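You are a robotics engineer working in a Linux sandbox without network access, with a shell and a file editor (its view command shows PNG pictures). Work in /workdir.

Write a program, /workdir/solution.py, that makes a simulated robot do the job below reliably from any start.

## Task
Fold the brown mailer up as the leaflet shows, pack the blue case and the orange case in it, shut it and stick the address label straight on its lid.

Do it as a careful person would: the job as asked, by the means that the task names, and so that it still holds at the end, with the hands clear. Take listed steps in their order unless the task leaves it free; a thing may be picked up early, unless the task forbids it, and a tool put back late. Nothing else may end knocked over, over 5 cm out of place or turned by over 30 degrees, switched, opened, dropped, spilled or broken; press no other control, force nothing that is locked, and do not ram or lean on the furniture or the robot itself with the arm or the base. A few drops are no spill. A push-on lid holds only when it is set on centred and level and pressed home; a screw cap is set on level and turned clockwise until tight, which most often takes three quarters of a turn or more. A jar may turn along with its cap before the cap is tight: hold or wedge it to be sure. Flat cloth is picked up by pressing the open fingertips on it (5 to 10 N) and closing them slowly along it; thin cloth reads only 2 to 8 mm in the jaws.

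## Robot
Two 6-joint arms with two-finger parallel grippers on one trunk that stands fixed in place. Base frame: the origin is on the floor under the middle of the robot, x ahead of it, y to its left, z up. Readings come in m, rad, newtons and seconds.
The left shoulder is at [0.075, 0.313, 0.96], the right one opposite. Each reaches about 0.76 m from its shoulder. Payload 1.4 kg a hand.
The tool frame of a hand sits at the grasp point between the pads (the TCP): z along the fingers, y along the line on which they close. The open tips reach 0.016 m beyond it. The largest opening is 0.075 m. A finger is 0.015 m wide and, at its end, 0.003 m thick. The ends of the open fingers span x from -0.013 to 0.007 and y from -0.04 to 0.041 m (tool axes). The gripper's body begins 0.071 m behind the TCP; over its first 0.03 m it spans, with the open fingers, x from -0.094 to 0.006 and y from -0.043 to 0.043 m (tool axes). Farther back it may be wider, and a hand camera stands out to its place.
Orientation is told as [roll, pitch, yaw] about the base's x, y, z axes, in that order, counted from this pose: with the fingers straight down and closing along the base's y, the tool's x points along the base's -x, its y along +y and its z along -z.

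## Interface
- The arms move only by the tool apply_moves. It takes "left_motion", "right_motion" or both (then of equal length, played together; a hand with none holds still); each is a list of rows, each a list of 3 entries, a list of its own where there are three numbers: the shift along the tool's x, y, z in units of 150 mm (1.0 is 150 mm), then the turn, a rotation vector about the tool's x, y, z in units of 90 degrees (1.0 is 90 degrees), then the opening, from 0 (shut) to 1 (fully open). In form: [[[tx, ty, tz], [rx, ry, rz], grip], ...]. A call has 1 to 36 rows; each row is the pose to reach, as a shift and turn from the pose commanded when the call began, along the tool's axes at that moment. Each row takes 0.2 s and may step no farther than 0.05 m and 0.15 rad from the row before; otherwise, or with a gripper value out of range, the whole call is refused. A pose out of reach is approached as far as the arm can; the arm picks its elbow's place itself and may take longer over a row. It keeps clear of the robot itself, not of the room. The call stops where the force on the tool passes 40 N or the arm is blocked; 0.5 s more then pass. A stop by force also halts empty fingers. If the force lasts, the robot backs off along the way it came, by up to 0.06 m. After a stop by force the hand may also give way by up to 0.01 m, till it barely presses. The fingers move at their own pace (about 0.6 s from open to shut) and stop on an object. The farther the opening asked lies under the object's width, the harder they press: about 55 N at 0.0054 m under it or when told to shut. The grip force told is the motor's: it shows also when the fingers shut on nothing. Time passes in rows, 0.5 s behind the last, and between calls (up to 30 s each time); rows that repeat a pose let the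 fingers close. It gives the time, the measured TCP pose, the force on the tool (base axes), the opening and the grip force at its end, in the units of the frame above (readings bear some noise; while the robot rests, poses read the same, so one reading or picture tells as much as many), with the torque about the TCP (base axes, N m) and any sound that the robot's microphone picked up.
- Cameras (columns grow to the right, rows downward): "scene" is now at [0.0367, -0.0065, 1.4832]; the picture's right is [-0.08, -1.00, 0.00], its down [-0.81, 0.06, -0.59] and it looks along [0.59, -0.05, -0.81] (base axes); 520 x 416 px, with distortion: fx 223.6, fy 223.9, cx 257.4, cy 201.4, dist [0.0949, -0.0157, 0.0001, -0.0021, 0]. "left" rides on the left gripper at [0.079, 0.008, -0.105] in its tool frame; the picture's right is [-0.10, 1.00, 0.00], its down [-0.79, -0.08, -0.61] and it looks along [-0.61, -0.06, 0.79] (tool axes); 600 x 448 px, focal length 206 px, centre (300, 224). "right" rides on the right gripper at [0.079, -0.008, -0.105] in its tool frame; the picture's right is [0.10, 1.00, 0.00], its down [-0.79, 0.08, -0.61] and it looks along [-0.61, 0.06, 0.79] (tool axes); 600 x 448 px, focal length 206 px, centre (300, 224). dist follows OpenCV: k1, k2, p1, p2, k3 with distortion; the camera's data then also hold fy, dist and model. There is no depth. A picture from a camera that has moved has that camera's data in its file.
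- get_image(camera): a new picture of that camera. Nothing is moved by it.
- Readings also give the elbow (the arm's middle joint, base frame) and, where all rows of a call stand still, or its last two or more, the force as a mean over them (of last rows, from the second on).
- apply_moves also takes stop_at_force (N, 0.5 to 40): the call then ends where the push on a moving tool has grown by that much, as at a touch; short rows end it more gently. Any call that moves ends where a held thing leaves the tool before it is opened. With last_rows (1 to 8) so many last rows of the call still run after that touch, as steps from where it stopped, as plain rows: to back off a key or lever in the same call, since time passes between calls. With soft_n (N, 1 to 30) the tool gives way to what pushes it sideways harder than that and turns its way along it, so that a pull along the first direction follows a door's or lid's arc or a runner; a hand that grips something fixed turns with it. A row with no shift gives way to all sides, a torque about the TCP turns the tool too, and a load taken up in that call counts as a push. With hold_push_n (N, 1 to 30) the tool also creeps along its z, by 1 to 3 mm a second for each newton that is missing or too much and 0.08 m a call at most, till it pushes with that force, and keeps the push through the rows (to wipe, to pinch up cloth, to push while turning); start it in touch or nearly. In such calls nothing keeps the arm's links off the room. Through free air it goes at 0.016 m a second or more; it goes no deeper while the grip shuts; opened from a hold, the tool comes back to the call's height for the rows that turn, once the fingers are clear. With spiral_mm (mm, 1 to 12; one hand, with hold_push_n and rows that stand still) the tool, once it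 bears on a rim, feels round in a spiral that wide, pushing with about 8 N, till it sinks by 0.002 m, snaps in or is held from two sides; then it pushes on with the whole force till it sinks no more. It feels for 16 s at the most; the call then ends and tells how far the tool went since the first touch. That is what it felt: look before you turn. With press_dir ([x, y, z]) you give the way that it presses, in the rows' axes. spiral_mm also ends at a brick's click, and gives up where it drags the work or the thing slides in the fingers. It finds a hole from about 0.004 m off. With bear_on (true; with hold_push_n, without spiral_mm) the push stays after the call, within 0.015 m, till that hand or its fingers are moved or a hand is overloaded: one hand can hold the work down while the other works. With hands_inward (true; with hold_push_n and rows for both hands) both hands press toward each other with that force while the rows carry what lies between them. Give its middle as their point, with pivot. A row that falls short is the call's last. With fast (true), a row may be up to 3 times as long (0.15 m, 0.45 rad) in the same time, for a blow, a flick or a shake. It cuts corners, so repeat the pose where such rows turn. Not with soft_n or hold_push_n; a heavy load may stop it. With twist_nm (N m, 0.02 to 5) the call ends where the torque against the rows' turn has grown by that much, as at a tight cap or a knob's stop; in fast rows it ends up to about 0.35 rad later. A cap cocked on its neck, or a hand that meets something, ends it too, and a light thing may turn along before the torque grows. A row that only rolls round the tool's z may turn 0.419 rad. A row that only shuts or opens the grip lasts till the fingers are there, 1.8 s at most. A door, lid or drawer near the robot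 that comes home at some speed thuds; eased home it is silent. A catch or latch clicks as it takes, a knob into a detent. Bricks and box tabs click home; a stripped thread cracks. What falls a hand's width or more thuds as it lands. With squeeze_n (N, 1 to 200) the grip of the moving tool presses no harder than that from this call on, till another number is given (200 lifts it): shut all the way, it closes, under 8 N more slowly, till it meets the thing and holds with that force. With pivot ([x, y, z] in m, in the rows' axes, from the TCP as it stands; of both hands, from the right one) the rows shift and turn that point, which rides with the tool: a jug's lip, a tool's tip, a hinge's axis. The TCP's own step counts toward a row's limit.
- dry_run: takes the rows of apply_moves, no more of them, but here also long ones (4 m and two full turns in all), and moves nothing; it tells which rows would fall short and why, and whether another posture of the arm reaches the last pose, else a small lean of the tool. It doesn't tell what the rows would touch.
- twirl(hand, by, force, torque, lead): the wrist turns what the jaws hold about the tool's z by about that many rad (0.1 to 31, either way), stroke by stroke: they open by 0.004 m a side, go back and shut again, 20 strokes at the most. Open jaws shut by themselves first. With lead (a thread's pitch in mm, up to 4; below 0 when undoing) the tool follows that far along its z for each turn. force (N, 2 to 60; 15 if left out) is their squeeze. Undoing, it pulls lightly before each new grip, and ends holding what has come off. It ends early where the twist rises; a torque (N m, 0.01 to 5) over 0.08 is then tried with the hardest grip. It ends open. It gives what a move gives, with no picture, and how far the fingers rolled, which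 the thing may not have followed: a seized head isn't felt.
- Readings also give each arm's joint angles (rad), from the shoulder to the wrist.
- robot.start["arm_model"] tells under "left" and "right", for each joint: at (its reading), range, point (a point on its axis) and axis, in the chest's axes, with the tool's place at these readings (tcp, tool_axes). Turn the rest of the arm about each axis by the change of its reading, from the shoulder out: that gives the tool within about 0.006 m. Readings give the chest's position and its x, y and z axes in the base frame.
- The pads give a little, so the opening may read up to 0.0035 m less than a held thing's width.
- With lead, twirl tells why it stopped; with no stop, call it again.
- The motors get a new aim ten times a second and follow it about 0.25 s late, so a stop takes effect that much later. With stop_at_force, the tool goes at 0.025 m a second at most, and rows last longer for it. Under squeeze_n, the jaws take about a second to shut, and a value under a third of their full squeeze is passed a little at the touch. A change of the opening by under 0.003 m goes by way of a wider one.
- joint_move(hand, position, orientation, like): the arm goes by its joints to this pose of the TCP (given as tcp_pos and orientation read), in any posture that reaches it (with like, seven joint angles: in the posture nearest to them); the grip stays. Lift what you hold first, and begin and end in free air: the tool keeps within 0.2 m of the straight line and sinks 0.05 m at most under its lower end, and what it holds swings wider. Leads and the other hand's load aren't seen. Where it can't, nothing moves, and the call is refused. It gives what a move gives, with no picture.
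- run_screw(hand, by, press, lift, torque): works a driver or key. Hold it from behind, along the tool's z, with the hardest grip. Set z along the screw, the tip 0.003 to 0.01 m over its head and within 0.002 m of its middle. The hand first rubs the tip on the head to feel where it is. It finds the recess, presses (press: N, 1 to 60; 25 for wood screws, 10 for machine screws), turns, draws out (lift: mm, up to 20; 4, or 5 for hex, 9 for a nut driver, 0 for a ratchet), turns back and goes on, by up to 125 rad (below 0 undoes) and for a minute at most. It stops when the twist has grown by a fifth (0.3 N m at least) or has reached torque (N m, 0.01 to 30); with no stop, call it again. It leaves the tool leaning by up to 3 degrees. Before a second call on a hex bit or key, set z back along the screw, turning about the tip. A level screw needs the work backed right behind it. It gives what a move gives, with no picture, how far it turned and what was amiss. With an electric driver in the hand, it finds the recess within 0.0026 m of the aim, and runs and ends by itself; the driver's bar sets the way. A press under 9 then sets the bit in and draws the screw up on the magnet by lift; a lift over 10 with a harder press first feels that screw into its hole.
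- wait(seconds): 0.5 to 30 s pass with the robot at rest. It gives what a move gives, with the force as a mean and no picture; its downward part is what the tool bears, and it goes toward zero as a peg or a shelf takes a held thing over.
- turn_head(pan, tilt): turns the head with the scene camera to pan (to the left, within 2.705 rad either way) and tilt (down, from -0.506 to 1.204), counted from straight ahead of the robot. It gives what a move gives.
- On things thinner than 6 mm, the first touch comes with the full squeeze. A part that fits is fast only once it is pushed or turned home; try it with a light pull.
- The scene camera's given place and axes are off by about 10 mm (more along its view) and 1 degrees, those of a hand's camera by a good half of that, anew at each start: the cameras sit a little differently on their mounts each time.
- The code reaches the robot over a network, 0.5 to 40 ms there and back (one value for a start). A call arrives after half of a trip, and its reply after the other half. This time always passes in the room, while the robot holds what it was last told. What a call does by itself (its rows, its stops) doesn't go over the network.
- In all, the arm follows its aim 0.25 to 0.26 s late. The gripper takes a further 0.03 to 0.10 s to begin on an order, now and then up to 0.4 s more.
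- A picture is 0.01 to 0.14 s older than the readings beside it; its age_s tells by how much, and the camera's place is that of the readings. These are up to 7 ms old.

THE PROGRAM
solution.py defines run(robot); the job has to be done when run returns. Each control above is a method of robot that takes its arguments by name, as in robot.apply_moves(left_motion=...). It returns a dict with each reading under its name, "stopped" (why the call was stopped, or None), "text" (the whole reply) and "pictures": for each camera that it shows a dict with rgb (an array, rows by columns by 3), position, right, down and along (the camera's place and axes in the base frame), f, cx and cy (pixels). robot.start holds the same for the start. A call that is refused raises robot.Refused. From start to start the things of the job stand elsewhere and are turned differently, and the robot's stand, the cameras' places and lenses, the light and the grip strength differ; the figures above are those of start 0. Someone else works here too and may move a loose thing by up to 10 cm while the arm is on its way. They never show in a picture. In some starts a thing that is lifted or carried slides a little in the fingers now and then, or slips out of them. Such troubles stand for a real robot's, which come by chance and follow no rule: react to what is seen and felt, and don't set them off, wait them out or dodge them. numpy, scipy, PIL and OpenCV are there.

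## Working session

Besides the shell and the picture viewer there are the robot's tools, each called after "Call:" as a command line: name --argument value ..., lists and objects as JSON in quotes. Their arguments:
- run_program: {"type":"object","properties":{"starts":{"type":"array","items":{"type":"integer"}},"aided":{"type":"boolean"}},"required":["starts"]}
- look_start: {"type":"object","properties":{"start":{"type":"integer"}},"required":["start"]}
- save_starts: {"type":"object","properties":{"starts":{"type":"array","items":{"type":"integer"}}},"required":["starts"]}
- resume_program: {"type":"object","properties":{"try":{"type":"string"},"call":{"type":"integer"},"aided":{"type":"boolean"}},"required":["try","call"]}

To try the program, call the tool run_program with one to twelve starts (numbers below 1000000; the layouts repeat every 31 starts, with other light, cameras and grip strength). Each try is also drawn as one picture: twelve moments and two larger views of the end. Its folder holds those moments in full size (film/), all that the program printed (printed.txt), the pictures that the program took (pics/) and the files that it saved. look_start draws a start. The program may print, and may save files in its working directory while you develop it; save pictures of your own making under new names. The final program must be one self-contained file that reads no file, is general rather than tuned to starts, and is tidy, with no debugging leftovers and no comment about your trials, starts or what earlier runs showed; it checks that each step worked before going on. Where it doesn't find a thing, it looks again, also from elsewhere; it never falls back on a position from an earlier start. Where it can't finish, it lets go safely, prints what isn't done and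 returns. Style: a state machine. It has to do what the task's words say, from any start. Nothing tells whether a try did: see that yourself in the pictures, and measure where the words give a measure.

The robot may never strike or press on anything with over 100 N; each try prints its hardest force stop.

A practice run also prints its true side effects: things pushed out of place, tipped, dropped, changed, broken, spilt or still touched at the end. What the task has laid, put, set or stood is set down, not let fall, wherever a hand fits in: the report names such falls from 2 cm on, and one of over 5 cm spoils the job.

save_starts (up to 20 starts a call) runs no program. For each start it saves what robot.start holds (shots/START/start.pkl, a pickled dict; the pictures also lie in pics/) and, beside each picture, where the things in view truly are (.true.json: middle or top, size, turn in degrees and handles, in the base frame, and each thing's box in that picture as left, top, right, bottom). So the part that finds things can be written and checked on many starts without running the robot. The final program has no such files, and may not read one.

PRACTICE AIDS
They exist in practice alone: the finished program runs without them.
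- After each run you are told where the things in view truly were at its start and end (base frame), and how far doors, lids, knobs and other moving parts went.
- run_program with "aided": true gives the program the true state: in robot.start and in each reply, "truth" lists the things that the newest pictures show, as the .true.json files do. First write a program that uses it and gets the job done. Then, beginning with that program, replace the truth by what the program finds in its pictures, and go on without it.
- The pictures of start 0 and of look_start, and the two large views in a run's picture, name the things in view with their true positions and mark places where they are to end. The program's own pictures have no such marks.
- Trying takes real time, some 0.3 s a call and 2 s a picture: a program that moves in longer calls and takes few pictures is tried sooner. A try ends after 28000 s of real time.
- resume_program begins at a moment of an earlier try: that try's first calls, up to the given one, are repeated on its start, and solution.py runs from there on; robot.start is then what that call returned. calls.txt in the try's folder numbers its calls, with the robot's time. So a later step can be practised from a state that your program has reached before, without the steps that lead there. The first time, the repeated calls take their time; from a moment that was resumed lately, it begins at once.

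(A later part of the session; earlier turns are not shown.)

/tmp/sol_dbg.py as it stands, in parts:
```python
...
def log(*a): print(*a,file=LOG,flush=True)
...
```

Call:
run_program --starts '[5,13,9,22]' --aided true

```text
start 5: the program ran to its end; ended at 267 s after 138 calls; force stops 0; side effects: pin mailer front is still touched; picture: runs/079_start5/film.png
truly, at the start (base frame, m): brown mailer middle [0.488, -0.024, 0.741], turned 100.0 degrees; blue case middle [0.442, 0.272, 0.748], turned -165.0 degrees; brown mailer inside top [0.484, -0.025, 0.743], turned 100.0 degrees; orange case middle [0.355, 0.271, 0.748], turned 4.0 degrees; address label middle [0.5, -0.318, 0.815], turned -70.0 degrees; brown mailer right lid wing middle [0.322, 0.04, 0.741], turned to 0.0 degrees (shut 90.0, open 0.0); brown mailer tuck flap middle [0.268, -0.063, 0.741], turned to -0.0 degrees (shut 90.0, open 0.0); brown mailer right back ear middle [0.396, 0.063, 0.741], turned to 0.0 degrees (shut 90.0, open 0.0); brown mailer lid middle [0.338, -0.051, 0.741], turned to -0.0 degrees (shut 90.0, open 0.0); brown mailer right inner wall middle [0.458, 0.145, 0.741], turned to -0.0 degrees (shut 90.0, open 0.0); brown mailer left lid wing middle [0.354, -0.141, 0.741], turned to 0.0 degrees (shut 90.0, open 0.0); brown mailer right wall top middle [0.463, 0.116, 0.741], turned to -0.0 degrees (shut 90.0, open 0.0); brown mailer right outer wall middle [0.469, 0.085, 0.741], turned to -0.0 degrees (shut 90.0, open 0.0); brown mailer back wall middle [0.412, -0.038, 0.741], turned to -0.0 degrees (shut 90.0, open 0.0); brown mailer left back ear middle [0.432, -0.137, 0.741], turned to 0.0 degrees (shut 90.0, open 0.0); brown mailer right front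 ear middle [0.545, 0.089, 0.741], turned to -0.0 degrees (shut 90.0, open 0.0)
truly, at the end (base frame, m): brown mailer middle [0.448, 0.078, 0.833], turned -58.0 degrees; blue case middle [0.632, 0.294, 0.748], turned 90.0 degrees; brown mailer inside top [0.452, 0.08, 0.833], turned -58.0 degrees; orange case middle [0.526, 0.339, 0.748], turned -90.0 degrees; address label middle [0.5, -0.318, 0.815], turned -70.0 degrees; brown mailer left inner wall middle [0.357, 0.223, 0.841], turned to 0.9 degrees (shut 90.0, open 0.0); brown mailer right front ear middle [0.445, -0.045, 0.862], turned to 0.2 degrees (shut 90.0, open 0.0); brown mailer front wall middle [0.39, 0.04, 0.866], turned to 2.2 degrees (shut 90.0, open 0.0); brown mailer left wall top middle [0.372, 0.198, 0.839], turned to 0.8 degrees (shut 90.0, open 0.0); brown mailer left outer wall middle [0.389, 0.172, 0.838], turned to 0.1 degrees (shut 90.0, open 0.0); brown mailer right outer wall middle [0.507, -0.016, 0.828], turned to -0.9 degrees (shut 90.0, open 0.0); brown mailer right wall top middle [0.523, -0.042, 0.826], turned to 0.7 degrees (shut 90.0, open 0.0); brown mailer left front ear middle [0.337, 0.126, 0.87], turned to 0.2 degrees (shut 90.0, open 0.0); brown mailer left back ear middle [0.452, 0.202, 0.807], turned to 0.2 degrees (shut 90.0, open 0.0); brown mailer right inner wall middle [0.54, -0.067, 0.825], turned to 0.7 degrees (shut 90.0, open 0.0); brown mailer right back ear middle [0.56, 0.03, 0.798], turned to 0.7 degrees (shut 90.0, open 0.0)
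truly, parts that move: brown mailer right lid wing turns from 90 (shut) to 0 (open) degrees: 0 at the start, -0.1 to 0.1 on the way, 0.1 at the end; brown mailer tuck flap turns from 90 (shut) to 0 (open) degrees: -0 at the start, -0 to 0.1 on the way, 0.1 at the end; brown mailer right back ear turns from 90 (shut) to 0 (open) degrees: 0 at the start, 0 to 0.7 on the way, 0.7 at the end; brown mailer lid turns from 90 (shut) to 0 (open) degrees: -0 at the start, -0 to -0 on the way, -0 at the end; brown mailer right inner wall turns from 90 (shut) to 0 (open) degrees: -0 at the start, -0 to 0.9 on the way, 0.7 at the end; brown mailer left lid wing turns from 90 (shut) to 0 (open) degrees: 0 at the start, 0 to 0.2 on the way, 0 at the end; brown mailer right wall top turns from 90 (shut) to 0 (open) degrees: -0 at the start, -0.1 to 1.2 on the way, 0.7 at the end; brown mailer right outer wall turns from 90 (shut) to 0 (open) degrees: -0 at the start, -0.9 to 0.8 on the way, -0.9 at the end

start 13: the program ran to its end; ended at 194 s after 97 calls; force stops 1, the hardest at 40 N; side effects: pin mailer is still touched; picture: runs/079_start13/film.png
truly, at the start (base frame, m): brown mailer middle [0.431, -0.007, 0.741], turned -88.0 degrees; blue case middle [0.578, 0.268, 0.748], turned 11.0 degrees; brown mailer inside top [0.435, -0.006, 0.743], turned -88.0 degrees; orange case middle [0.593, 0.175, 0.748], turned 90.0 degrees; address label middle [0.512, -0.339, 0.815], turned -79.0 degrees; brown mailer right front ear middle [0.359, -0.11, 0.741], turned to -0.0 degrees (shut 90.0, open 0.0); brown mailer right outer wall middle [0.434, -0.118, 0.741], turned to -0.0 degrees (shut 90.0, open 0.0); brown mailer front wall middle [0.354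, -0.009, 0.741], turned to 0.0 degrees (shut 90.0, open 0.0); brown mailer right wall top middle [0.435, -0.148, 0.741], turned to -0.0 degrees (shut 90.0, open 0.0); brown mailer left front ear middle [0.352, 0.092, 0.741], turned to -0.0 degrees (shut 90.0, open 0.0); brown mailer right inner wall middle [0.436, -0.178, 0.741], turned to -0.0 degrees (shut 90.0, open 0.0); brown mailer left inner wall middle [0.426, 0.165, 0.741], turned to -0.0 degrees (shut 90.0, open 0.0); brown mailer left wall top middle [0.427, 0.135, 0.741], turned to -0.0 degrees (shut 90.0, open 0.0); brown mailer left outer wall middle [0.428, 0.104, 0.741], turned to -0.0 degrees (shut 90.0, open 0.0); brown mailer right back ear middle [0.51, -0.106, 0.741], turned to 0.0 degrees (shut 90.0, open 0.0); brown mailer back wall middle [0.508, -0.004, 0.741], turned to -0.0 degrees (shut 90.0, open 0.0)
truly, at the end (base frame, m): brown mailer middle [0.446, 0.021, 0.742], turned -64.0 degrees; blue case middle [0.6, 0.302, 0.748], turned -89.0 degrees; brown mailer inside top [0.45, 0.023, 0.743], turned -64.0 degrees; orange case middle [0.515, 0.334, 0.748], turned 147.0 degrees; brown mailer left inner wall middle [0.369, 0.175, 0.743], turned to 1.1 degrees (shut 90.0, open 0.0); brown mailer right outer wall middle [0.495, -0.078, 0.742], turned to 0.0 degrees (shut 90.0, open 0.0); brown mailer left wall top middle [0.383, 0.148, 0.742], turned to 1.1 degrees (shut 90.0, open 0.0); brown mailer front wall middle [0.377, -0.013, 0.742], turned to 0.1 degrees (shut 90.0, open 0.0); brown mailer right front ear middle [0.424, -0.103, 0.742], turned to 0.0 degrees (shut 90.0, open 0.0); brown mailer right wall top middle [0.509, -0.106, 0.742], turned to -0.1 degrees (shut 90.0, open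 0.0); brown mailer left outer wall middle [0.397, 0.121, 0.742], turned to 0.5 degrees (shut 90.0, open 0.0); brown mailer back wall middle [0.515, 0.056, 0.741], turned to 0.0 degrees (shut 90.0, open 0.0); brown mailer right back ear middle [0.559, -0.036, 0.742], turned to 0.0 degrees (shut 90.0, open 0.0); brown mailer left front ear middle [0.333, 0.078, 0.742], turned to 0.0 degrees (shut 90.0, open 0.0); brown mailer right inner wall middle [0.523, -0.133, 0.742], turned to 0.1 degrees (shut 90.0, open 0.0); brown mailer left back ear middle [0.468, 0.146, 0.742], turned to 0.0 degrees (shut 90.0, open 0.0)
truly, parts that move: brown mailer right front ear turns from 90 (shut) to 0 (open) degrees: -0 at the start, -0 to -0 on the way, 0 at the end; brown mailer right outer wall turns from 90 (shut) to 0 (open) degrees: -0 at the start, -0 to -0 on the way, 0 at the end; brown mailer front wall turns from 90 (shut) to 0 (open) degrees: 0 at the start, 0 to 0.1 on the way, 0.1 at the end; brown mailer right wall top turns from 90 (shut) to 0 (open) degrees: -0 at the start, -0.1 to -0 on the way, -0.1 at the end; brown mailer left front ear turns from 90 (shut) to 0 (open) degrees: -0 at the start, -0 to -0 on the way, 0 at the end; brown mailer right inner wall turns from 90 (shut) to 0 (open) degrees: -0 at the start, -0 to 0.1 on the way, 0.1 at the end; brown mailer left inner wall turns from 90 (shut) to 0 (open) degrees: -0 at the start, -0 to 1.1 on the way, 1.1 at the end; brown mailer left wall top turns from 90 (shut) to 0 (open) degrees: -0 at the start, -0.1 to 1.1 on the way, 1.1 at the end

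start 9: the program ran to its end; ended at 210 s after 114 calls; force stops 0; side effects: pin mailer is still touched; picture: runs/079_start9/film.png
truly, at the start (base frame, m): brown mailer middle [0.457, 0.099, 0.741], turned 145.0 degrees; blue case middle [0.371, 0.362, 0.748], turned 110.0 degrees; brown mailer inside top [0.455, 0.095, 0.743], turned 145.0 degrees; orange case middle [0.615, 0.362, 0.748], turned -58.0 degrees; address label middle [0.435, -0.241, 0.815], turned -66.0 degrees; brown mailer right lid wing middle [0.294, 0.026, 0.741], turned to 0.0 degrees (shut 90.0, open 0.0); brown mailer right front ear middle [0.418, 0.219, 0.741], turned to -0.0 degrees (shut 90.0, open 0.0); brown mailer right inner wall middle [0.317, 0.197, 0.741], turned to -0.0 degrees (shut 90.0, open 0.0); brown mailer right wall top middle [0.341, 0.18, 0.741], turned to -0.0 degrees (shut 90.0, open 0.0); brown mailer tuck flap middle [0.328, -0.085, 0.741], turned to -0.0 degrees (shut 90.0, open 0.0); brown mailer right outer wall middle [0.366, 0.162, 0.741], turned to -0.0 degrees (shut 90.0, open 0.0); brown mailer lid middle [0.37, -0.026, 0.741], turned to -0.0 degrees (shut 90.0, open 0.0); brown mailer right back ear middle [0.331, 0.095, 0.741], turned to 0.0 degrees (shut 90.0, open 0.0); brown mailer back wall middle [0.413, 0.035, 0.741], turned to -0.0 degrees (shut 90.0, open 0.0); brown mailer front wall middle [0.501, 0.161, 0.741], turned to 0.0 degrees (shut 90.0, open 0.0); brown mailer left lid wing middle [0.445, -0.079, 0.741], turned to 0.0 degrees (shut 90.0, open 0.0)
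truly, at the end (base frame, m): brown mailer middle [0.422, 0.061, 0.741], turned -70.0 degrees; blue case middle [0.529, 0.402, 0.748], turned 92.0 degrees; brown mailer inside top [0.426, 0.062, 0.743], turned -70.0 degrees; orange case middle [0.615, 0.362, 0.748], turned -58.0 degrees; address label middle [0.435, -0.241, 0.815], turned -66.0 degrees; brown mailer left inner wall middle [0.363, 0.222, 0.743], turned to 0.9 degrees (shut 90.0, open 0.0); brown mailer right outer wall middle [0.461, -0.044, 0.742], turned to 0.2 degrees (shut 90.0, open 0.0); brown mailer left wall top middle [0.374, 0.194, 0.742], turned to 0.8 degrees (shut 90.0, open 0.0); brown mailer front wall middle [0.35, 0.034, 0.742], turned to 0.1 degrees (shut 90.0, open 0.0); brown mailer right front ear middle [0.386, -0.06, 0.742], turned to 0.1 degrees (shut 90.0, open 0.0); brown mailer right wall top middle [0.471, -0.072, 0.742], turned to 0.2 degrees (shut 90.0, open 0.0); brown mailer back wall middle [0.495, 0.087, 0.742], turned to 0.0 degrees (shut 90.0, open 0.0); brown mailer left outer wall middle [0.384, 0.165, 0.742], turned to 0.4 degrees (shut 90.0, open 0.0); brown mailer right back ear middle [0.528, -0.008, 0.742], turned to 0.1 degrees (shut 90.0, open 0.0); brown mailer left front ear middle [0.317, 0.13, 0.742], turned to 0.0 degrees (shut 90.0, open 0.0); brown mailer right inner wall middle [0.482, -0.101, 0.742], turned to 0.0 degrees (shut 90.0, open 0.0)
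truly, parts that move: brown mailer right lid wing turns from 90 (shut) to 0 (open) degrees: 0 at the start, -0.1 to 0.1 on the way, 0.1 at the end; brown mailer right front ear turns from 90 (shut) to 0 (open) degrees: -0 at the start, -0.1 to 0.1 on the way, 0.1 at the end; brown mailer right inner wall turns from 90 (shut) to 0 (open) degrees: -0 at the start, -0 to -0 on the way, 0 at the end; brown mailer right wall top turns from 90 (shut) to 0 (open) degrees: -0 at the start, -0 to 0.2 on the way, 0.2 at the end; brown mailer tuck flap turns from 90 (shut) to 0 (open) degrees: -0 at the start, -0 to 0.1 on the way, 0.1 at the end; brown mailer right outer wall turns from 90 (shut) to 0 (open) degrees: -0 at the start, -0 to 0.2 on the way, 0.2 at the end; brown mailer lid turns from 90 (shut) to 0 (open) degrees: -0 at the start, -0 to -0 on the way, 0 at the end; brown mailer right back ear turns from 90 (shut) to 0 (open) degrees: 0 at the start, 0 to 0.1 on the way, 0.1 at the end

start 22: the program ran to its end; ended at 196 s after 97 calls; force stops 1, the hardest at 40 N; side effects: pin mailer is still touched; picture: runs/079_start22/film.png
truly, at the start (base frame, m): brown mailer middle [0.443, -0.041, 0.741], turned -15.0 degrees; blue case middle [0.383, 0.3, 0.748], turned -168.0 degrees; brown mailer inside top [0.444, -0.037, 0.743], turned -15.0 degrees; orange case middle [0.626, 0.235, 0.748], turned -180.0 degrees; address label middle [0.495, -0.363, 0.815], turned -90.0 degrees; brown mailer left front ear middle [0.325, -0.087, 0.741], turned to -0.0 degrees (shut 90.0, open 0.0); brown mailer front wall middle [0.422, -0.115, 0.741], turned to 0.0 degrees (shut 90.0, open 0.0); brown mailer left outer wall middle [0.336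, -0.012, 0.741], turned to -0.0 degrees (shut 90.0, open 0.0); brown mailer left wall top middle [0.306, -0.003, 0.741], turned to -0.0 degrees (shut 90.0, open 0.0); brown mailer left inner wall middle [0.277, 0.004, 0.741], turned to -0.0 degrees (shut 90.0, open 0.0); brown mailer left back ear middle [0.365, 0.059, 0.741], turned to 0.0 degrees (shut 90.0, open 0.0); brown mailer left lid wing middle [0.394, 0.131, 0.741], turned to 0.0 degrees (shut 90.0, open 0.0); brown mailer right front ear middle [0.52, -0.14, 0.741], turned to -0.0 degrees (shut 90.0, open 0.0); brown mailer back wall middle [0.463, 0.034, 0.741], turned to -0.0 degrees (shut 90.0, open 0.0); brown mailer lid middle [0.483, 0.106, 0.741], turned to -0.0 degrees (shut 90.0, open 0.0); brown mailer right outer wall middle [0.55, -0.07, 0.741], turned to -0.0 degrees (shut 90.0, open 0.0)
truly, at the end (base frame, m): brown mailer middle [0.445, 0.017, 0.742], turned -59.0 degrees; blue case middle [0.651, 0.326, 0.748], turned 90.0 degrees; brown mailer inside top [0.448, 0.019, 0.743], turned -59.0 degrees; orange case middle [0.547, 0.312, 0.748], turned 90.0 degrees; brown mailer left inner wall middle [0.357, 0.165, 0.744], turned to 1.2 degrees (shut 90.0, open 0.0); brown mailer right outer wall middle [0.501, -0.078, 0.742], turned to 0.0 degrees (shut 90.0, open 0.0); brown mailer left wall top middle [0.372, 0.139, 0.742], turned to 1.2 degrees (shut 90.0, open 0.0); brown mailer front wall middle [0.379, -0.022, 0.742], turned to 0.0 degrees (shut 90.0, open 0.0); brown mailer right front ear middle [0.431, -0.108, 0.742], turned to 0.0 degrees (shut 90.0, open 0.0); brown mailer right wall top middle [0.517, -0.105, 0.742], turned to -0.0 degrees (shut 90.0, open 0.0); brown mailer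 left outer wall middle [0.388, 0.113, 0.742], turned to 0.7 degrees (shut 90.0, open 0.0); brown mailer back wall middle [0.511, 0.057, 0.742], turned to 0.0 degrees (shut 90.0, open 0.0); brown mailer right back ear middle [0.561, -0.031, 0.742], turned to 0.1 degrees (shut 90.0, open 0.0); brown mailer left front ear middle [0.328, 0.066, 0.742], turned to 0.1 degrees (shut 90.0, open 0.0); brown mailer right inner wall middle [0.532, -0.13, 0.742], turned to -0.0 degrees (shut 90.0, open 0.0); brown mailer left back ear middle [0.458, 0.143, 0.742], turned to 0.1 degrees (shut 90.0, open 0.0)
truly, parts that move: brown mailer left front ear turns from 90 (shut) to 0 (open) degrees: -0 at the start, -0 to 0.1 on the way, 0.1 at the end; brown mailer front wall turns from 90 (shut) to 0 (open) degrees: 0 at the start, 0 to 0 on the way, 0 at the end; brown mailer left outer wall turns from 90 (shut) to 0 (open) degrees: -0 at the start, -0 to 0.7 on the way, 0.7 at the end; brown mailer left wall top turns from 90 (shut) to 0 (open) degrees: -0 at the start, -0 to 1.2 on the way, 1.2 at the end; brown mailer left inner wall turns from 90 (shut) to 0 (open) degrees: -0 at the start, -0 to 1.2 on the way, 1.2 at the end; brown mailer left back ear turns from 90 (shut) to 0 (open) degrees: 0 at the start, 0 to 0.1 on the way, 0.1 at the end; brown mailer left lid wing turns from 90 (shut) to 0 (open) degrees: 0 at the start, -0.1 to 0 on the way, -0 at the end; brown mailer right front ear turns from 90 (shut) to 0 (open) degrees: -0 at the start, -0 to -0 on the way, 0 at the end
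```

```bash
cd /workdir; cat > l <<'E'
#!/bin/bash
# usage: l [start] [tail n]
d=$(ls -d /workdir/runs/*_start${1:-*}|tail -1); echo $d
cat $d/log.txt | sed -E 's/ (l|r)(be|fe|i|o|t) [0-9]+//g' | cut -c1-220 | tail -${2:-1000}
E
sed -i "s/| sed -E 's.*' | cut/| cut/" l; ./l 5; for s in 13 9 22; do ./l $s 22; done
```

```text
/workdir/runs/079_start5
   0 STATE look_round at None 
   7 case blue filled 0.42 <x 450 y 273 yaw 14> n45/0.78 sd 0.8 0.7 1.7
   7 case orange filled 0.30 <x 361 y 272 yaw 3> n41/0.71 sd 0.8 0.7 1.6
   7 label filled 0.36 0.86 <x 505 y -322 z 75 yaw -73> n46/0.79 sd 1.0 0.7 1.9
 112 solved rms 1.22 (([-0.1, -1.8,  0.5,  1.6,  0.6,  1.2]), ([11.1, -2. , -3.5])) (([ 0.1, -1.6,  0.2, -0.5,  1.3,  1.1]), ([ 0.6,  2. , -1.8]))
 112 sightings [11, 11] [6, 5]
 112 case blue filled 0.42 <x 446 y 270 yaw 14> n46/0.79 sd 0.8 0.7 1.7
 112 case orange filled 0.27 <x 358 y 270 yaw 3> n35/0.60 sd 0.9 0.7 1.6
 112 label filled 0.32 0.85 <x 503 y -319 z 75 yaw -72> n46/0.79 sd 0.9 0.7 1.8
 112 station scoop <x 390 y 20 yaw -75> room 15
 112 station handover <x 455 y 70 yaw -58> room -2
 112 station raising <x 405 y 80 yaw -61> room 22
 112 station creasing <x 385 y 153 yaw -150> room 22
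 112 station left <x 432 y -10 yaw -78> room 22
 112 station right <x 430 y 120 yaw -85> room 22
 112 station closing <x 430 y 60 yaw -90> room 22
 112 STATE clear_cases at <x 490 yaw 100 y -25> 
 112   fit n270/0.95 m 1 2 -0 0d
 112 case blue filled 0.42 <x 446 y 270 yaw 14> n46/0.79 sd 0.8 0.7 1.8
 112 case orange filled 0.27 <x 358 y 270 yaw 3> n39/0.67 sd 0.8 0.7 1.6
 112 slide path <x 441 yaw 65 y -22> <x 425 yaw 18 y -31> <x 402 yaw -28 y -17> <x 390 yaw -75 y 20> room 15
 112 parking orange <x 533 y 340 yaw -90> room 25
 130 case orange filled 0.45 <x 356 y 271 yaw 3> n58/1.00 sd 0.6 0.9 1.4
 131   .take_case l(316 82 8) lag(1 1 -0) g68.1  | m 1 2 -0 0d
 133   .shut l(317 84 6) lag(2 3 -2) g43.7  | m 1 2 -0 0d
 138   .move_case l(353 -102 31) lag(1 3 -5) g43.7  | m 1 2 -0 0d
 139   .move_case l(353 -99 5) lag(0 6 -3) g43.7  | m 1 2 -0 0d
 140   .move_case l(353 -104 7) lag(1 2 -1) g67.6  | m 1 2 -0 0d
 141   .move_case l(353 -107 59) lag(0 -1 1) g67.6  | m 1 2 -0 0d
 141 parking blue <x 638 y 295 yaw -90> room 25
 148 case blue filled 0.48 <x 442 y 271 yaw 13> n58/1.00 sd 0.7 1.0 1.7
 149   .take_case l(300 -2 6) lag(-0 1 -2) g67.6  | m 1 2 -0 0d
 151   .shut l(300 -2 4) lag(-0 2 -4) g43.6  | m 1 2 -0 0d
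 156   .move_case l(290 -195 28) lag(0 6 -8) g43.6  | m 1 2 -0 0d
 158   .move_case l(291 -196 1) lag(1 5 -7) g43.6  | m 1 2 -0 0d
 159   .move_case l(290 -199 3) lag(0 2 -5) g67.6  | m 1 2 -0 0d
 160   .move_case l(290 -201 57) lag(1 0 -1) g67.6  | m 1 2 -0 0d
 164 case blue filled 0.47 <x 637 y 290 yaw 90> n46/0.79 sd 0.9 0.7 1.6
 164 case orange filled 0.33 <x 530 y 336 yaw 88> n36/0.62 sd 1.0 0.7 1.6
 164 STATE slide_blank at <x 490 yaw 100 y -25> 
 164   fit n273/0.96 m 2 2 -0 0d
 164 slide path <x 441 yaw 65 y -22> <x 425 yaw 18 y -31> <x 402 yaw -28 y -17> <x 390 yaw -75 y 20> room 15
 173   fit n174/0.84 m 1 2 -0 0d
 175   .slide_stro l(171 3 2) lag(1 3 -1) g0.0 r(-110 -28 1) lag(0 2 -2) g0.0  | m 1 2 -0 0d
 178   .slide_stro l(145 -57 2) lag(-5 -7 -1) g0.0 r(-95 86 3) lag(1 0 0) g0.0  | m 8 49 1 -31d
 180   .slide_stro l(152 -50 40) lag(1 1 0) g0.0 r(-95 85 41) lag(0 -1 1) g0.0  | m 8 49 1 -31d
 180   fit n188/0.93 m -0 2 1 -0d
 180 slide path <x 427 yaw 21 y -35> <x 402 yaw -27 y -19> <x 390 yaw -75 y 20> room 15
 184   fit n170/0.90 m 0 2 1 -0d
 186   .slide_stro l(96 163 4) lag(1 3 1) g0.0 r(-101 -74 3) lag(-1 1 -0) g0.0  | m 0 2 -0 -0d
 190   .slide_stro l(174 37 3) lag(5 -10 0) g0.0 r(-134 40 5) lag(2 5 2) g0.0  | m -19 8 1 -47d
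 191   .slide_stro l(169 47 40) lag(-0 0 -0) g0.0 r(-135 36 42) lag(1 1 2) g0.0  | m -19 8 1 -47d
 191   fit n214/0.98 m -2 1 1 -0d
 191 slide path <x 403 yaw -26 y -23> <x 390 yaw -75 y 20> room 15
 196   fit n227/0.97 m -2 1 1 -0d
 198   .slide_stro l(37 223 3) lag(-3 1 -0) g0.0 r(52 -75 2) lag(-3 0 -1) g0.0  | m -1 2 1 -0d
 202   .slide_stro l(156 170 -2) lag(-21 25 -5) g0.0 r(-40 -60 3) lag(-3 4 0) g0.0  | m -43 26 1 -30d
 203   .slide_stro l(178 145 41) lag(2 1 1) g0.0 r(-35 -63 42) lag(1 1 2) g0.0  | m -43 26 1 -30d
 203   fit n207/0.91 m -3 0 1 0d
 203 slide path <x 381 yaw -42 y -13> <x 390 yaw -75 y 20> room 15
 208   fit n190/0.88 m -3 1 1 0d
 210   .slide_stro l(-42 224 3) lag(-2 2 -0) g0.0 r(97 -77 3) lag(-3 -2 -0) g0.0  | m -3 1 1 0d
 213   .slide_stro l(96 231 2) lag(11 1 -1) g0.0 r(34 -93 4) lag(-4 1 1) g0.0  | m -8 18 1 -31d
 215   .slide_stro l(86 230 41) lag(1 0 1) g0.0 r(39 -93 42) lag(-0 1 2) g0.0  | m -8 18 1 -31d
 215   fit n206/0.93 m -2 -0 1 -0d
 215 slide path <x 390 yaw -75 y 20> room 15
 219   fit n196/0.91 m -2 -0 1 -0d
 221   .slide_stro l(-98 160 2) lag(-3 0 -1) g0.0 r(169 -2 2) lag(-1 -2 -1) g0.0  | m -2 -0 1 -0d
 224   .slide_stro l(10 226 2) lag(7 4 -1) g0.0 r(116 -65 3) lag(-6 -2 0) g0.0  | m -18 30 1 -34d
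 226   .slide_stro l(4 223 41) lag(1 0 1) g0.0 r(121 -61 43) lag(-2 2 3) g0.0  | m -18 30 1 -34d
 226   fit n215/0.96 m -2 -2 1 0d
 226 STATE pinch_side at <x 386 yaw -73 y 15> 
 226 axes right floor room 12 off 4
 230   fit n170/0.93 m -1 -2 1 0d
 233   .press_on r(41 -13 1) lag(1 -3 -2) g0.0  | m -1 -2 -0 0d
 235   .pinch_side l(-173 -24 4) lag(3 0 -1) g45.3  | m -1 -2 -0 0d
 237   .pinch_side l(-190 -27 11) lag(-5 -3 -1) g45.0  | m -1 -2 -0 0d
 239   .pinch_side l(-204 -26 15) lag(-1 -2 -0) g22.1  | m -1 -2 -0 0d
 242   .pinch_side l(-180 -26 13) lag(-4 -2 -3) g22.1 lo 3 | m -1 -2 -0 0d
 243   .pinch_side l(-173 -26 30) lag(-2 -2 -1) g22.0 li 7 lo 7 lt 8 | m -1 -2 -0 0d
 244   .pinch_side l(-179 -26 23) lag(-1 1 1) g3.0 li 10 | m -1 -2 -0 0d
 245   .shut l(-178 -26 24) lag(-0 1 2) g2.0  | m -1 -2 -0 0d
 247   .ease r(39 -10 5) lag(-1 -0 2) g0.0  | m -1 -2 1 0d
 248   .lift_off r(39 -10 34) lag(-1 0 1) g0.0  | m -1 -2 1 0d
 248 STATE take_front at <x 385 yaw -73 y 16> li 11 lo 5 lt 10
 257   .take_front l(-206 9 99) lag(1 -5 -1) g2.4 li 2 lt 2 | m -40 77 90 17d t25
 259   fit n662/0.80 m -4 3 -3 -1d t24 z 93() roll -2() pitch -24() back 8(0) lo 6(3) li 1(2)
 260   .take_front r(63 -100 143) lag(1 0 1) g66.7  | m -4 3 -3 -1d t24
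 260   fit n371/0.69 m -4 3 -3 -1d t24 z 93() roll -2() pitch -24() back 8(0) lo 7(3) li 0(2)
 262   .take_front r(42 -64 125) lag(1 1 -0) g66.7  | m -4 3 -3 -1d t24
 263   .take_front r(42 -63 125) lag(1 2 0) g11.9  | m -4 3 -4 -1d t24
 264   .take_front l(-183 -11 99) lag(-1 -3 -1) g45.4 lo 1 | m -5 2 -4 1d t24
 266   .shut r(42 -63 125) lag(1 2 0) g2.0  | m -5 4 -1 -2d t25
 267    >> left hand out of reach, approached as far as the arm can: row 1 (row 1: joint 5 at its end (1 is at the shoulder); short by 0.007 m and 0.017 rad)
 267   .take_front l(-196 -6 100) lag(26 -1 -4) g45.4  | m -5 4 -1 -2d t25
 267 FAIL Trouble('a move was stopped: out of reach') [('take_front', 1691), ('run', 863), ('run_both', 867)] 
/workdir/runs/079_start13
 161   .move_case l(-337 94 8) lag(-2 -1 -0) g67.7  | m -5 -3 -0 1d
 162   .move_case l(-336 97 58) lag(-1 2 0) g67.7  | m -5 -3 -0 1d
 166 case blue filled 0.48 <x 608 y 295 yaw 89> n47/0.81 sd 1.0 0.6 1.5
 166 case orange filled 0.28 <x 523 y 328 yaw 147> n33/0.57 sd 0.9 0.9 1.7
 166 STATE slide_blank at <x 434 yaw 271 y -12> 
 166   fit n287/1.00 m -5 -3 -0 1d
 166 slide path <x 450 yaw 300 y 20> room 20
 174   fit n227/1.00 m -5 -3 -0 1d
 176   .slide_stro l(-171 -3 4) lag(-1 -3 1) g0.0 r(171 -1 3) lag(1 -1 0) g0.0  | m -5 -3 1 1d
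 178   .slide_stro l(-179 -66 5) lag(2 -0 2) g0.0 r(115 104 3) lag(-2 6 -0) g0.0  | m -33 12 1 26d
 180   .slide_stro l(-179 -63 42) lag(1 3 2) g0.0 r(118 100 42) lag(1 2 2) g0.0  | m -33 12 1 26d
 180   fit n220/0.97 m -7 -1 1 1d
 180 STATE pinch_side at <x 450 yaw 296 y 15> 
 180 axes right floor room 12 off 6
 183   fit n179/0.95 m -6 -1 1 1d
 186   .press_on r(43 -12 -1) lag(3 -2 -4) g0.0  | m -6 -1 -0 1d
 189   .pinch_side l(-172 -24 6) lag(4 0 0) g44.6  | m -6 -1 -0 1d
 190   .pinch_side l(-189 -25 12) lag(-4 -1 -0) g44.4  | m -6 -1 -0 1d
 192   .pinch_side l(-204 -25 16) lag(-1 -1 -0) g22.5  | m -6 -1 -0 1d
 194    >> stopped in row 7 (left hand): the force on the tool passed its limit at 40 N (the readings are from after the stop); the commanded pose is now the measured one
 194   .pinch_side l(-192 -25 10) lag(-16 -1 -6) g22.5  | m -6 -1 1 0d
 194 FAIL Trouble('a move was stopped: stopped in row 7 (left hand): the force on the tool passed its limit at 40 N (the readings are from after the stop); the commanded pose is now the measured one') [('pinch_side', 166
/workdir/runs/079_start9
 179   .slide_stro l(-169 -3 1) lag(1 -3 -2) g0.0 r(113 -0 3) lag(3 -0 0) g0.1  | m -2 -3 -0 0d
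 182   .slide_stro l(-78 -90 4) lag(8 -3 1) g0.0 r(120 113 3) lag(1 8 0) g0.1  | m 29 22 -0 38d
 184   .slide_stro l(-84 -85 43) lag(2 1 3) g0.0 r(118 107 41) lag(-2 3 1) g0.1  | m 28 22 1 38d
 184   fit n190/0.91 m -5 1 1 0d
 184 slide path <x 420 yaw 290 y 60> room 20
 186   fit n202/0.99 m -4 1 1 0d
 188   .slide_stro l(-171 -3 3) lag(-1 -3 -0) g0.0 r(111 -31 3) lag(1 -1 -0) g0.1  | m -4 1 1 0d
 190   .slide_stro l(-156 -23 4) lag(4 -7 1) g0.0 r(127 -17 3) lag(5 3 -0) g0.1  | m 5 1 -0 5d
 192   .slide_stro l(-157 -17 42) lag(3 -1 2) g0.0 r(120 -16 40) lag(-1 3 0) g0.1  | m 5 1 1 5d
 192   fit n203/0.99 m -4 0 1 0d
 192 STATE pinch_side at <x 421 yaw 290 y 60> 
 192 axes right floor room 12 off 5
 194   fit n182/0.92 m -3 0 1 0d
 197   .press_on r(42 -13 -1) lag(2 -3 -4) g0.1  | m -3 0 -0 0d
 199   .pinch_side l(-173 -26 4) lag(3 -2 -1) g45.3  | m -3 0 -0 0d
 201   .pinch_side l(-184 -26 11) lag(1 -2 -1) g44.9  | m -3 0 -0 0d
 203   .pinch_side l(-203 -27 14) lag(-0 -3 -1) g22.5  | m -3 0 -0 0d
 206   .pinch_side l(-186 -25 11) lag(-10 -1 -5) g23.3  | m -1 1 -0 0d
 207   .pinch_side l(-184 -25 19) lag(-12 -1 -13) g23.2 li 5 lt 5 | m 0 1 -0 0d
 208   .pinch_side l(-192 -27 6) lag(-2 -2 -4) g2.7 li 1 lt 1 | m 0 1 -0 0d
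 210   .shut l(-192 -27 8) lag(-2 -2 -2) g0.0  | m 0 1 -0 0d
 210 FAIL Trouble("the left hand didn't get under the blank") [('pinch_side', 1672)] 
/workdir/runs/079_start22
 160   .move_case l(9 370 8) lag(-1 -1 -0) g67.7  | m -3 3 -0 0d
 161   .move_case l(9 370 57) lag(-1 0 -1) g67.7  | m -3 3 -0 0d
 164 case blue filled 0.54 <x 652 y 320 yaw 87> n48/0.83 sd 0.9 0.7 1.6
 164 case orange filled 0.25 <x 551 y 304 yaw 85> n20/0.34 sd 1.1 1.9 3.6
 164 STATE slide_blank at <x 445 yaw 345 y -44> 
 164   fit n265/0.93 m -3 3 -0 0d
 164 slide path <x 450 yaw 300 y 20> room 20
 173   fit n165/0.87 m -3 3 -0 1d
 175   .slide_stro l(-98 160 3) lag(-3 -0 0) g0.0 r(96 -75 2) lag(-4 -0 -1) g0.2  | m -3 3 1 1d
 178   .slide_stro l(39 250 2) lag(8 6 -1) g0.0 r(-0 -58 4) lag(-7 2 1) g0.2  | m -16 59 1 -43d
 180   .slide_stro l(33 243 41) lag(1 -1 1) g0.0 r(6 -58 43) lag(-1 2 3) g0.2  | m -16 59 1 -43d
 180   fit n196/1.00 m -5 -0 1 0d
 180 STATE pinch_side at <x 448 yaw 301 y 13> 
 180 axes right floor room 12 off 8
 186   fit n136/0.96 m -4 -0 1 0d
 188   .press_on r(42 -14 -0) lag(2 -4 -3) g0.2  | m -4 -0 -0 0d
 191   .pinch_side l(-173 -23 6) lag(3 1 1) g45.8  | m -4 -0 -0 0d
 193   .pinch_side l(-189 -26 10) lag(-4 -2 -1) g45.5  | m -4 -0 -0 0d
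 195   .pinch_side l(-203 -27 15) lag(0 -3 -1) g22.6  | m -4 -0 -0 0d
 196    >> stopped in row 7 (left hand): the force on the tool passed its limit at 40 N (the readings are from after the stop); the commanded pose is now the measured one
 196   .pinch_side l(-195 -26 11) lag(-20 -2 -6) g22.1  | m -4 -0 1 0d
 196 FAIL Trouble('a move was stopped: stopped in row 7 (left hand): the force on the tool passed its limit at 40 N (the readings are from after the stop); the commanded pose is now the measured one') [('pinch_side', 166
```

```bash
cd /workdir; ls runs | tr '\n' ' '; echo; cat runs/046_start13/log.txt | cut -c1-200 | head -60; awk '/^def run/,0' runs/046_start13/solution.py | head -60
```

```text
002_start1 004_start13 005_start21 006_start21 007_start13 008_start13 008_start26 008_start7 009_start26 010_start13 011_start13 012_start13 013_start13 014_start13 015_start13 016_start13 017_start13 018_start13 019_start13 020_start13 021_start13 022_start13 023_start13 024_start13 025_start13 026_start13 027_start13 028_start13 029_start13 030_start13 031_start13 032_start13 033_start13 034_start13 035_start13 036_start13 037_start13 038_start13 039_start13 040_start13 041_start13 042_start13 043_start13 044_start13 045_start13 046_start13 047_start13 048_start13 049_start13 050_start13 051_start13 052_start13 053_start13 054_start13 055_start13 056_start13 057_start13 058_start13 059_start13 060_start13 061_start13 062_start13 063_start13 064_start13 065_start13 066_start13 067_start13 068_start13 069_start13 070_start13 071_start13 072_start13 073_start13 074_start13 075_start13 076_start13 077_start13 078_start0 078_start12 078_start17 078_start2 078_start22 078_start4 078_start5 078_start9 079_start13 079_start22 079_start5 079_start9 
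hold r tip [ 42.2 -12.7   0.4] lag [ 2.  -2.7 -2.4] F [ 0. -0. 17.] g0 back 0.0 front 0.1 | m 0 0 0 
released l tip [-208.9  -28.6    6.4] lag [-1.7 -4.3 -1.6] F [-0. -1.  0.] g45 back 0.0 front 0.1 | m 0 0 0 
under l tip [-189.   -25.7    2.1] lag [-7.3 -1.6 -4.2] F [-7.  1. -1.] g23 back 0.0 front 0.1 lo 2.1 | m 0 0 0 
up l tip [-186.9  -25.7   15.8] lag [-8.9 -1.7 -5.2] F [-7. -1.  1.] g23 back 0.0 front 0.1 li 3.7 lo 6.2 lt 4.3 | m 0 0 0 
pinched l tip [-188.7  -25.4   14.4] lag [-1.3  0.4 -0.7] F [-1. -1. -1.] g4 back 0.0 front 0.1 li 6.5 lo 3.4 lt 6.1 | m 0 0 0 
free l tip [-187.1  -25.2   17.1] lag [-0.7  0.5  0.1] F [-1. -1.  1.] g4 back 0.0 front 0.1 li 6.5 lo 3.7 lt 6.1 | m 1 -0 0 
kept under t 93.4
lifted l tip [-187.1  -28.8   70.2] lag [-0.8 -2.9 -1.8] F [ 0. -0. -1.] g2 back -0.4 front 0.1 li 6.2 lo 6.9 lt 6.3 ro 3.5 rt 1.7 | m -5 -6 -1 z20 t8
front in r tip [ 32.2 -92.7   6.2] lag [-0.  -9.8 -6.6] F [-0. -2.  0.] g23 back -0.4 front 0.2 li 6.1 lo 6.7 lt 6.3 ri 1.7 ro 3.0 rt 2.0 | m -8 7 1 z22 t9
down r tip [ 34.9 -87.9   7.2] lag [ 2.7 -5.3 -5.6] F [1. 0. 1.] g23 back 0.7 front 1.4 | m -2 13 3 z5 t2
chose hold left gap 20 ok lean 28 az 120 cam 139
hold l tip [-13.5  83.8   2.7] lag [-3.2 -4.1 -0.1] F [-1. -2. 18.] g0 back 0.5 front 1.4 | m 1 5 0 z1 t1
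held r tip [  30.7 -102.     7.9] lag [ 1.5 -4.5 -4.9] F [ 1. -1. -0.] g23 back 0.5 front 1.4 | m 1 5 0 z1 t1
kept front t 110.5
plate 20 r tip [ 28.5 -67.9  56.2] lag [-3.2  9.3  9.9] F [-0.  1. -1.] g23 back 0.5 front 1.3 | m 1 5 0 
plate 40 r tip [ 28.9 -40.4  99.6] lag [-2.8 13.4 12.5] F [ 1. -0. -0.] g23 back 0.5 front 1.3 | m 1 5 0 
plate 60 r tip [ 33.   -6.4 124. ] lag [ 1.2 12.   6.6] F [ 0. -1.  0.] g23 back 0.5 front 1.3 | m 1 5 0 
plate 80 r tip [ 33.9  35.2 133.7] lag [ 1.8 10.2 -0. ] F [ 1. -4. -1.] g23 back 0.5 front 1.3 | m 1 5 0  HANDS 19
held r tip [ 34.1  35.7 134.1] lag [ 2.1 10.7  0.4] F [ 0. -2. -1.] g23 back 0.5 front 1.3 | m 1 5 0  HANDS 20
kept plate t 122.3
plate 60 r tip [ 31.9 -20.5 117.5] lag [-0.1 -0.9 -0.1] F [-2.  2. -1.] g23 back 0.5 front 1.3 | m 1 5 0 
plate 45 r tip [ 32.3 -47.6  96.5] lag [ 0.3 -0.3  0.7] F [ 0.  0. -1.] g23 back 0.4 front 1.3 | m 1 5 0 
plate 30 r tip [ 33.4 -69.9  66.7] lag [ 1.4 -1.4 -1. ] F [-0.  1. -0.] g23 back 0.4 front 1.3 | m 1 5 0 
def run(robot):
    b=X(robot,CAL[13]); b.restore('/workdir/runs/044_start13/base.pkl'); b.watch=('front','back')
    hold(b,'right',40,-10,tool(b.m,-20,62,0,-1)); m=b.m
    W=pinch_chain(b,'left'); unhold(b,'right'); b.rep('free','left'); b.keep('under')
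    w=b['left'].goal; b.mv('left',w.but([0,0,.055],push=[0,0,.2]),step=0.015); b.rep('lifted','left')
    V=lambda *a,**k:plate_way(m,*a,x=32,**k); g=V(0,0,45).f
    b.go('right',V(8,178,48)); b.mv('right',V(4,172,48),V(5,132,48),step=0.008); b.pic('scene'); b.rep('front in','right',g)
    b.mv('left',w.but([0,0,.02]),w.but([0,0,.02],grip=.3),w.but([0,0,.02]+m.way(-.03,0,.01),grip=.3),step=0.015); b.pic('scene'); b.rep('down','right',g); m=b.see(); m.folds=dict.fromkeys(PANELS,0.)
    def P(th):
        return None
    hold_at(b,'left',-10,88,[(m,V(5,135,48)),(m,V(80,135,85))],('back','lid')); b.rep('held','right',g); b.keep('front')
    for th,el in((20,52),(40,58),(60,70),(80,85)):
        b.mv('right',V(th,135,el,T=min(th/20,1.7),N=1,off=1.5),step=0.015); b.rep('plate %d'%th,'right',g)
    b.take(robot.wait(seconds=6)); b.pic('scene'); b.rep('held','right',g);  b.keep('plate')
    for th,el in((60,70),(45,58),(30,52)):
        b.mv('right',V(th,135,el,off=1.5),step=0.015); b.rep('plate %d'%th,'right',g)
    b.pic('scene')
```

```bash
cd /workdir; grep -n "^def \|^class " dev/x.py | head -80; awk '/^def scoop/,/^def [a-rt-z]/' dev/x.py | head -70
```

```text
7:def log(*a): print(*a,file=LOG,flush=True)
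8:def true_mailer(r):
17:class X(Rig):
76:def lean(beta,toward):
79:def drag(b,to,pts=None,R=None,F=6):
89:def hold(b,h,x,y,R,F=16,g=0.0,z=3):
92:def unhold(b,h,up=0.03):
94:def ear_way(m,h,wall,th,ph,r,psi,gam,g,off=0,y=74,N=0,T=0,down=0):
100:def tool(m,az,el,roll=0,cam=1):
105:def lower(R): return -np.sign(R[2,1])
106:def wall_pt(m,wall,x,r,th,off=0):
109:def scoop_ear(b,h,wall,az=0,cam=-1):
124:def wall_way(m,wall,x,r,th,R,g,off=0,F=0,down=0):
127:def stiffness(h,w):
130:def stroke(b,h,ways,frames,limit=8,gain=0.7,tag=None,every=1,extra=None,finger=0):
138:def edge_way(m,h,wall,th,r,B,x,g,off=0,N=0,T=0,down=0,cam=None):
142:def scoop_flap(b,h,x=0):
149:def on_panel(m,name,x,y,z=1.5):
151:def flap_way(m,th,r,B,g=.6,x=-40,off=0,N=0,T=0,down=0,front=0,lid=None):
158:def move_case(b,name,x,y,yaw):
172:def slide_step(b,to,F=6):
185:def slide(b,x,y,yaw):
193:def lid_way(m,th,r,B,g=.6,x=0,off=0,N=0,T=0,down=0,cam=(-1,0,0),az=90):
199:def toolq(m,az,el,gam=0,cam=1,roll=0):
202:def chain_way(m,h,th,r,B,gam=0,off=0,g=0.6,N=0,T=0,down=0,y=-24):
207:def front_way(m,th,r,el,gam=30,x=20,off=0,g=0.3,T=0,N=0,down=0,az=-90):
211:def scoop_chain(b,h):
218:def plate_way(m,th,r,el,gam=30,x=20,off=0,g=0.3,T=0,N=0,down=0,az=-90,y0=49.4,f=None):
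222:def leanings(leans=(0,15,28,40),step=30,cams=45):
224:def choose(b,h,cands,states,but=(),cap=0.02,tag=''):
238:def now(b,h): return Way(*b[h].pose,b[h].goal.grip)
239:def hold_at(b,h,x,y,states,panel,F=16):
242:def pinch_chain(b,h):
253:def turned(w,c,v,shift=(0,0,0),**k):
255:def where(b,*names):
259:def wall_pinch(m,th,r=25,x=32,gam=30,g=0,down=0,T=0,up=0):
262:def plate_pinch(m,th,phi,r=16,x=29,gam=20,g=0,push=(0,0),up=0):
266:def about_crease(m,yaw,y0=49.4,to=None):
268:def plane(b):
274:def ear_tip(m,h,wall,phi,r=31,up=27,off=4.5):
276:def pick(b,h,pts,states,touch,cands,tag='',cap=0.015,g=0,free=0):
290:def fold_ear(b,h,wall,top=158,T=1.3):
299:def side_state(m,h,a,bc):
301:def side_way(m,h,a,bc,B,r=38,gam=28,g=0,T=0,N=0,y=-8,off=0,extra=(0,0),dz=0):
306:def raise_side(b,h,F=14,gam=25):
312:def roll_side(b,h,gam=25,entry=True):
321:def side_hold(m,h,gam=25,y=0,g=0,F=0):
323:def nudge(b,h):
328:def boxed(m,**k):
332:def ridge(b,h,y=-5,F=15,states=None):
336:def take_side(b,h):
338:def drop_side(b,h):
340:def pack(b,name,x):
346:def wing_tip(m,h,phi,r=32,off=4.5):
348:def fold_wing(b,h,top=160,T=1.8):
356:def flap_pose(m,phi,beta,r,g,gam=30,x=-25,T=0,back=0,z=1.5):
359:def fold_flap(b,h='left'):
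367:def lid_tip(m,a,r=78,x=10,off=4): M=m.folded({'lid':a*DEG}); return *on_panel(M,'lid',x,104.7+r,-off),M
368:def shut_lid(b,h='left'):
375:def pull_case(b,name,x,y,yaw,F=6):
382:def fold_wing(b,h,top=158,T=1.8,r=36,up=1.5):
392:def flap_pose(m,h,phi,beta,r,g,gam=30,x=25,z=1.5,push=(0,0,0)):
395:def hold_flap(b,h,lid=-12):
399:def drop_flap(b,h):
401:def fold_wing(b,h,top=158,T=1.8,r=32):
411:def bend_flap(b,h):
415:def ridge2(b,h,F=18,B=30,y=-5):
418:def tuck_way(m,h,back,lid,flap,beta,g,T=0,r=32,x=12,gam=40,off=2,on='flap',D=0):
422:def tuck(b,h):
431:def clear(b,h,w,M,but=(),tag='',other=None):
434:def ridge2(b,h,F=16,B=50,y=-12,g=.6,states=()):
439:def tuck(b,h):
448:def backstop(b,h,states,x=0,z=20):
452:def tuck(b,h):
463:def tow(b,h,x,y,yaw):
469:def hem(b,h,top=160):
476:def vclose(b,h):
485:def vee(m,h,back,lid,flap,beta,r=30,D=0,H=0,gam=35,x=12,slack=0):
491:def hem(b,h):
502:def hold_flap(b,h,lid=-1):
def scoop_ear(b,h,wall,az=0,cam=-1):
    """lift an ear by friction, then slide the lower finger in under it and under the wall's end"""
    m=b.m; s=-SIDE[h]; k=1 if wall=='back' else -1; A=lambda a:a if s>0 else 180-a; cam=cam*s
    def W(th,r,B,off=0,N=0,down=0,y=72,T=0,g=.6,a=0):
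        t=th*DEG; R=tool(m,A(a*k),90-B,0,cam)
        return at_tip(m.at(s*(80+r*np.cos(t)+off*np.sin(t)),k*y,1.5+r*np.sin(t)-off*np.cos(t)),R,g,lower(R),push=m.way(s*(-N*np.cos(t)-T*np.sin(t)),0,T*np.cos(t)-N*np.sin(t)-down))
    mv=lambda *w,**k: b.move({h:list(w)},**k); f=lower(W(0,0,8).R)
    b.travel({h:W(0,54,8,-40)}); N=5
    for top in (18,24,36):
        mv(W(0,54,8,-6),W(0,54,8,0,down=2),W(0,44,8,0,N=2,down=3),W(0,44,8,0,N=N,down=3),step=0.01)
        mv(*[W(th,44,8,1,N=N,T=0.05*min(th,12+0.5*(th-12))) for th in (top/3,top*2/3,top)],rest=1); b.rep('ear up',h,f)
        mv(W(12,44,8,1,N=N-1),W(12,56,8),W(0,56,8,-12)); b.rep('  released',h,f)
    mv(W(5,56,40),W(0,54,40,down=2),W(0,38,45,down=2,N=1,y=74),step=0.01); b.rep('under ear',h,f)
    mv(W(0,25,52,down=2,N=1,y=80,g=.6,a=az/2),W(0,10,56,down=2,N=2,y=88,g=.6,a=az),step=0.01); b.rep('under ear',h,f)
    mv(W(0,-12,56,down=2,N=5,y=90,g=.6,a=az),step=0.008); b.rep('under wall',h,f)
def wall_way(m,wall,x,r,th,R,g,off=0,F=0,down=0):
def scoop_flap(b,h,x=0):
    m=b.m; W=lambda z,r,B,g=.6,**k: edge_way(m,h,'back',0,r,B,x,g,-z,**k); f=W(0,0,8).f; mv=lambda *w,**k: b.move({h:list(w)},**k)
    b.travel({h:W(30,209,8)})
    mv(W(6,209,8),W(0,209,8,down=2),W(0,198.6,8,N=2,down=3),W(0,198.6,8,N=4,down=3),step=0.01); b.rep('in',h,f)
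    mv(W(10,198,8,N=4,T=.3),W(24,197,8,N=4,T=.6),rest=1); b.rep('up',h,f)
    mv(W(10,198,8,N=3),W(8,210,8)); b.rep('released',h,f)
    mv(W(5,212,42),W(0,208,42,down=2),W(0,190,45,down=2,N=1.5),W(0,180,48,down=2,N=2),step=0.01); b.rep('under',h,f)
def on_panel(m,name,x,y,z=1.5):
def scoop_chain(b,h):
    m=b.m; W=lambda *a,**k:chain_way(m,h,*a,**k); f=W(0,0,10).f
    b.go(h,W(0,123,10,off=-25))
    b.mv(h,W(0,122,10,off=-5),W(0,122,10,down=1.5),W(0,115,10,N=2,down=2),W(0,115,10,N=3.5,down=2),step=0.007,ramp=1)
    b.mv(h,W(0,115,10,N=3),W(9,115,10,N=3,T=.5),W(3,115,10,N=2),W(3,124,10),step=0.01); b.rep('released',h,f)
    b.mv(h,W(3,128,42),step=0.02); b.mv(h,W(0,124,42,down=1.2),W(0,112,42,N=1,down=1.2),W(0,110,45,N=2,down=1),W(2,106,58,N=2),W(2,98,58,N=2),step=0.005,ramp=1); b.rep('under',h,f)
    return W
def plate_way(m,th,r,el,gam=30,x=20,off=0,g=0.3,T=0,N=0,down=0,az=-90,y0=49.4,f=None):
```

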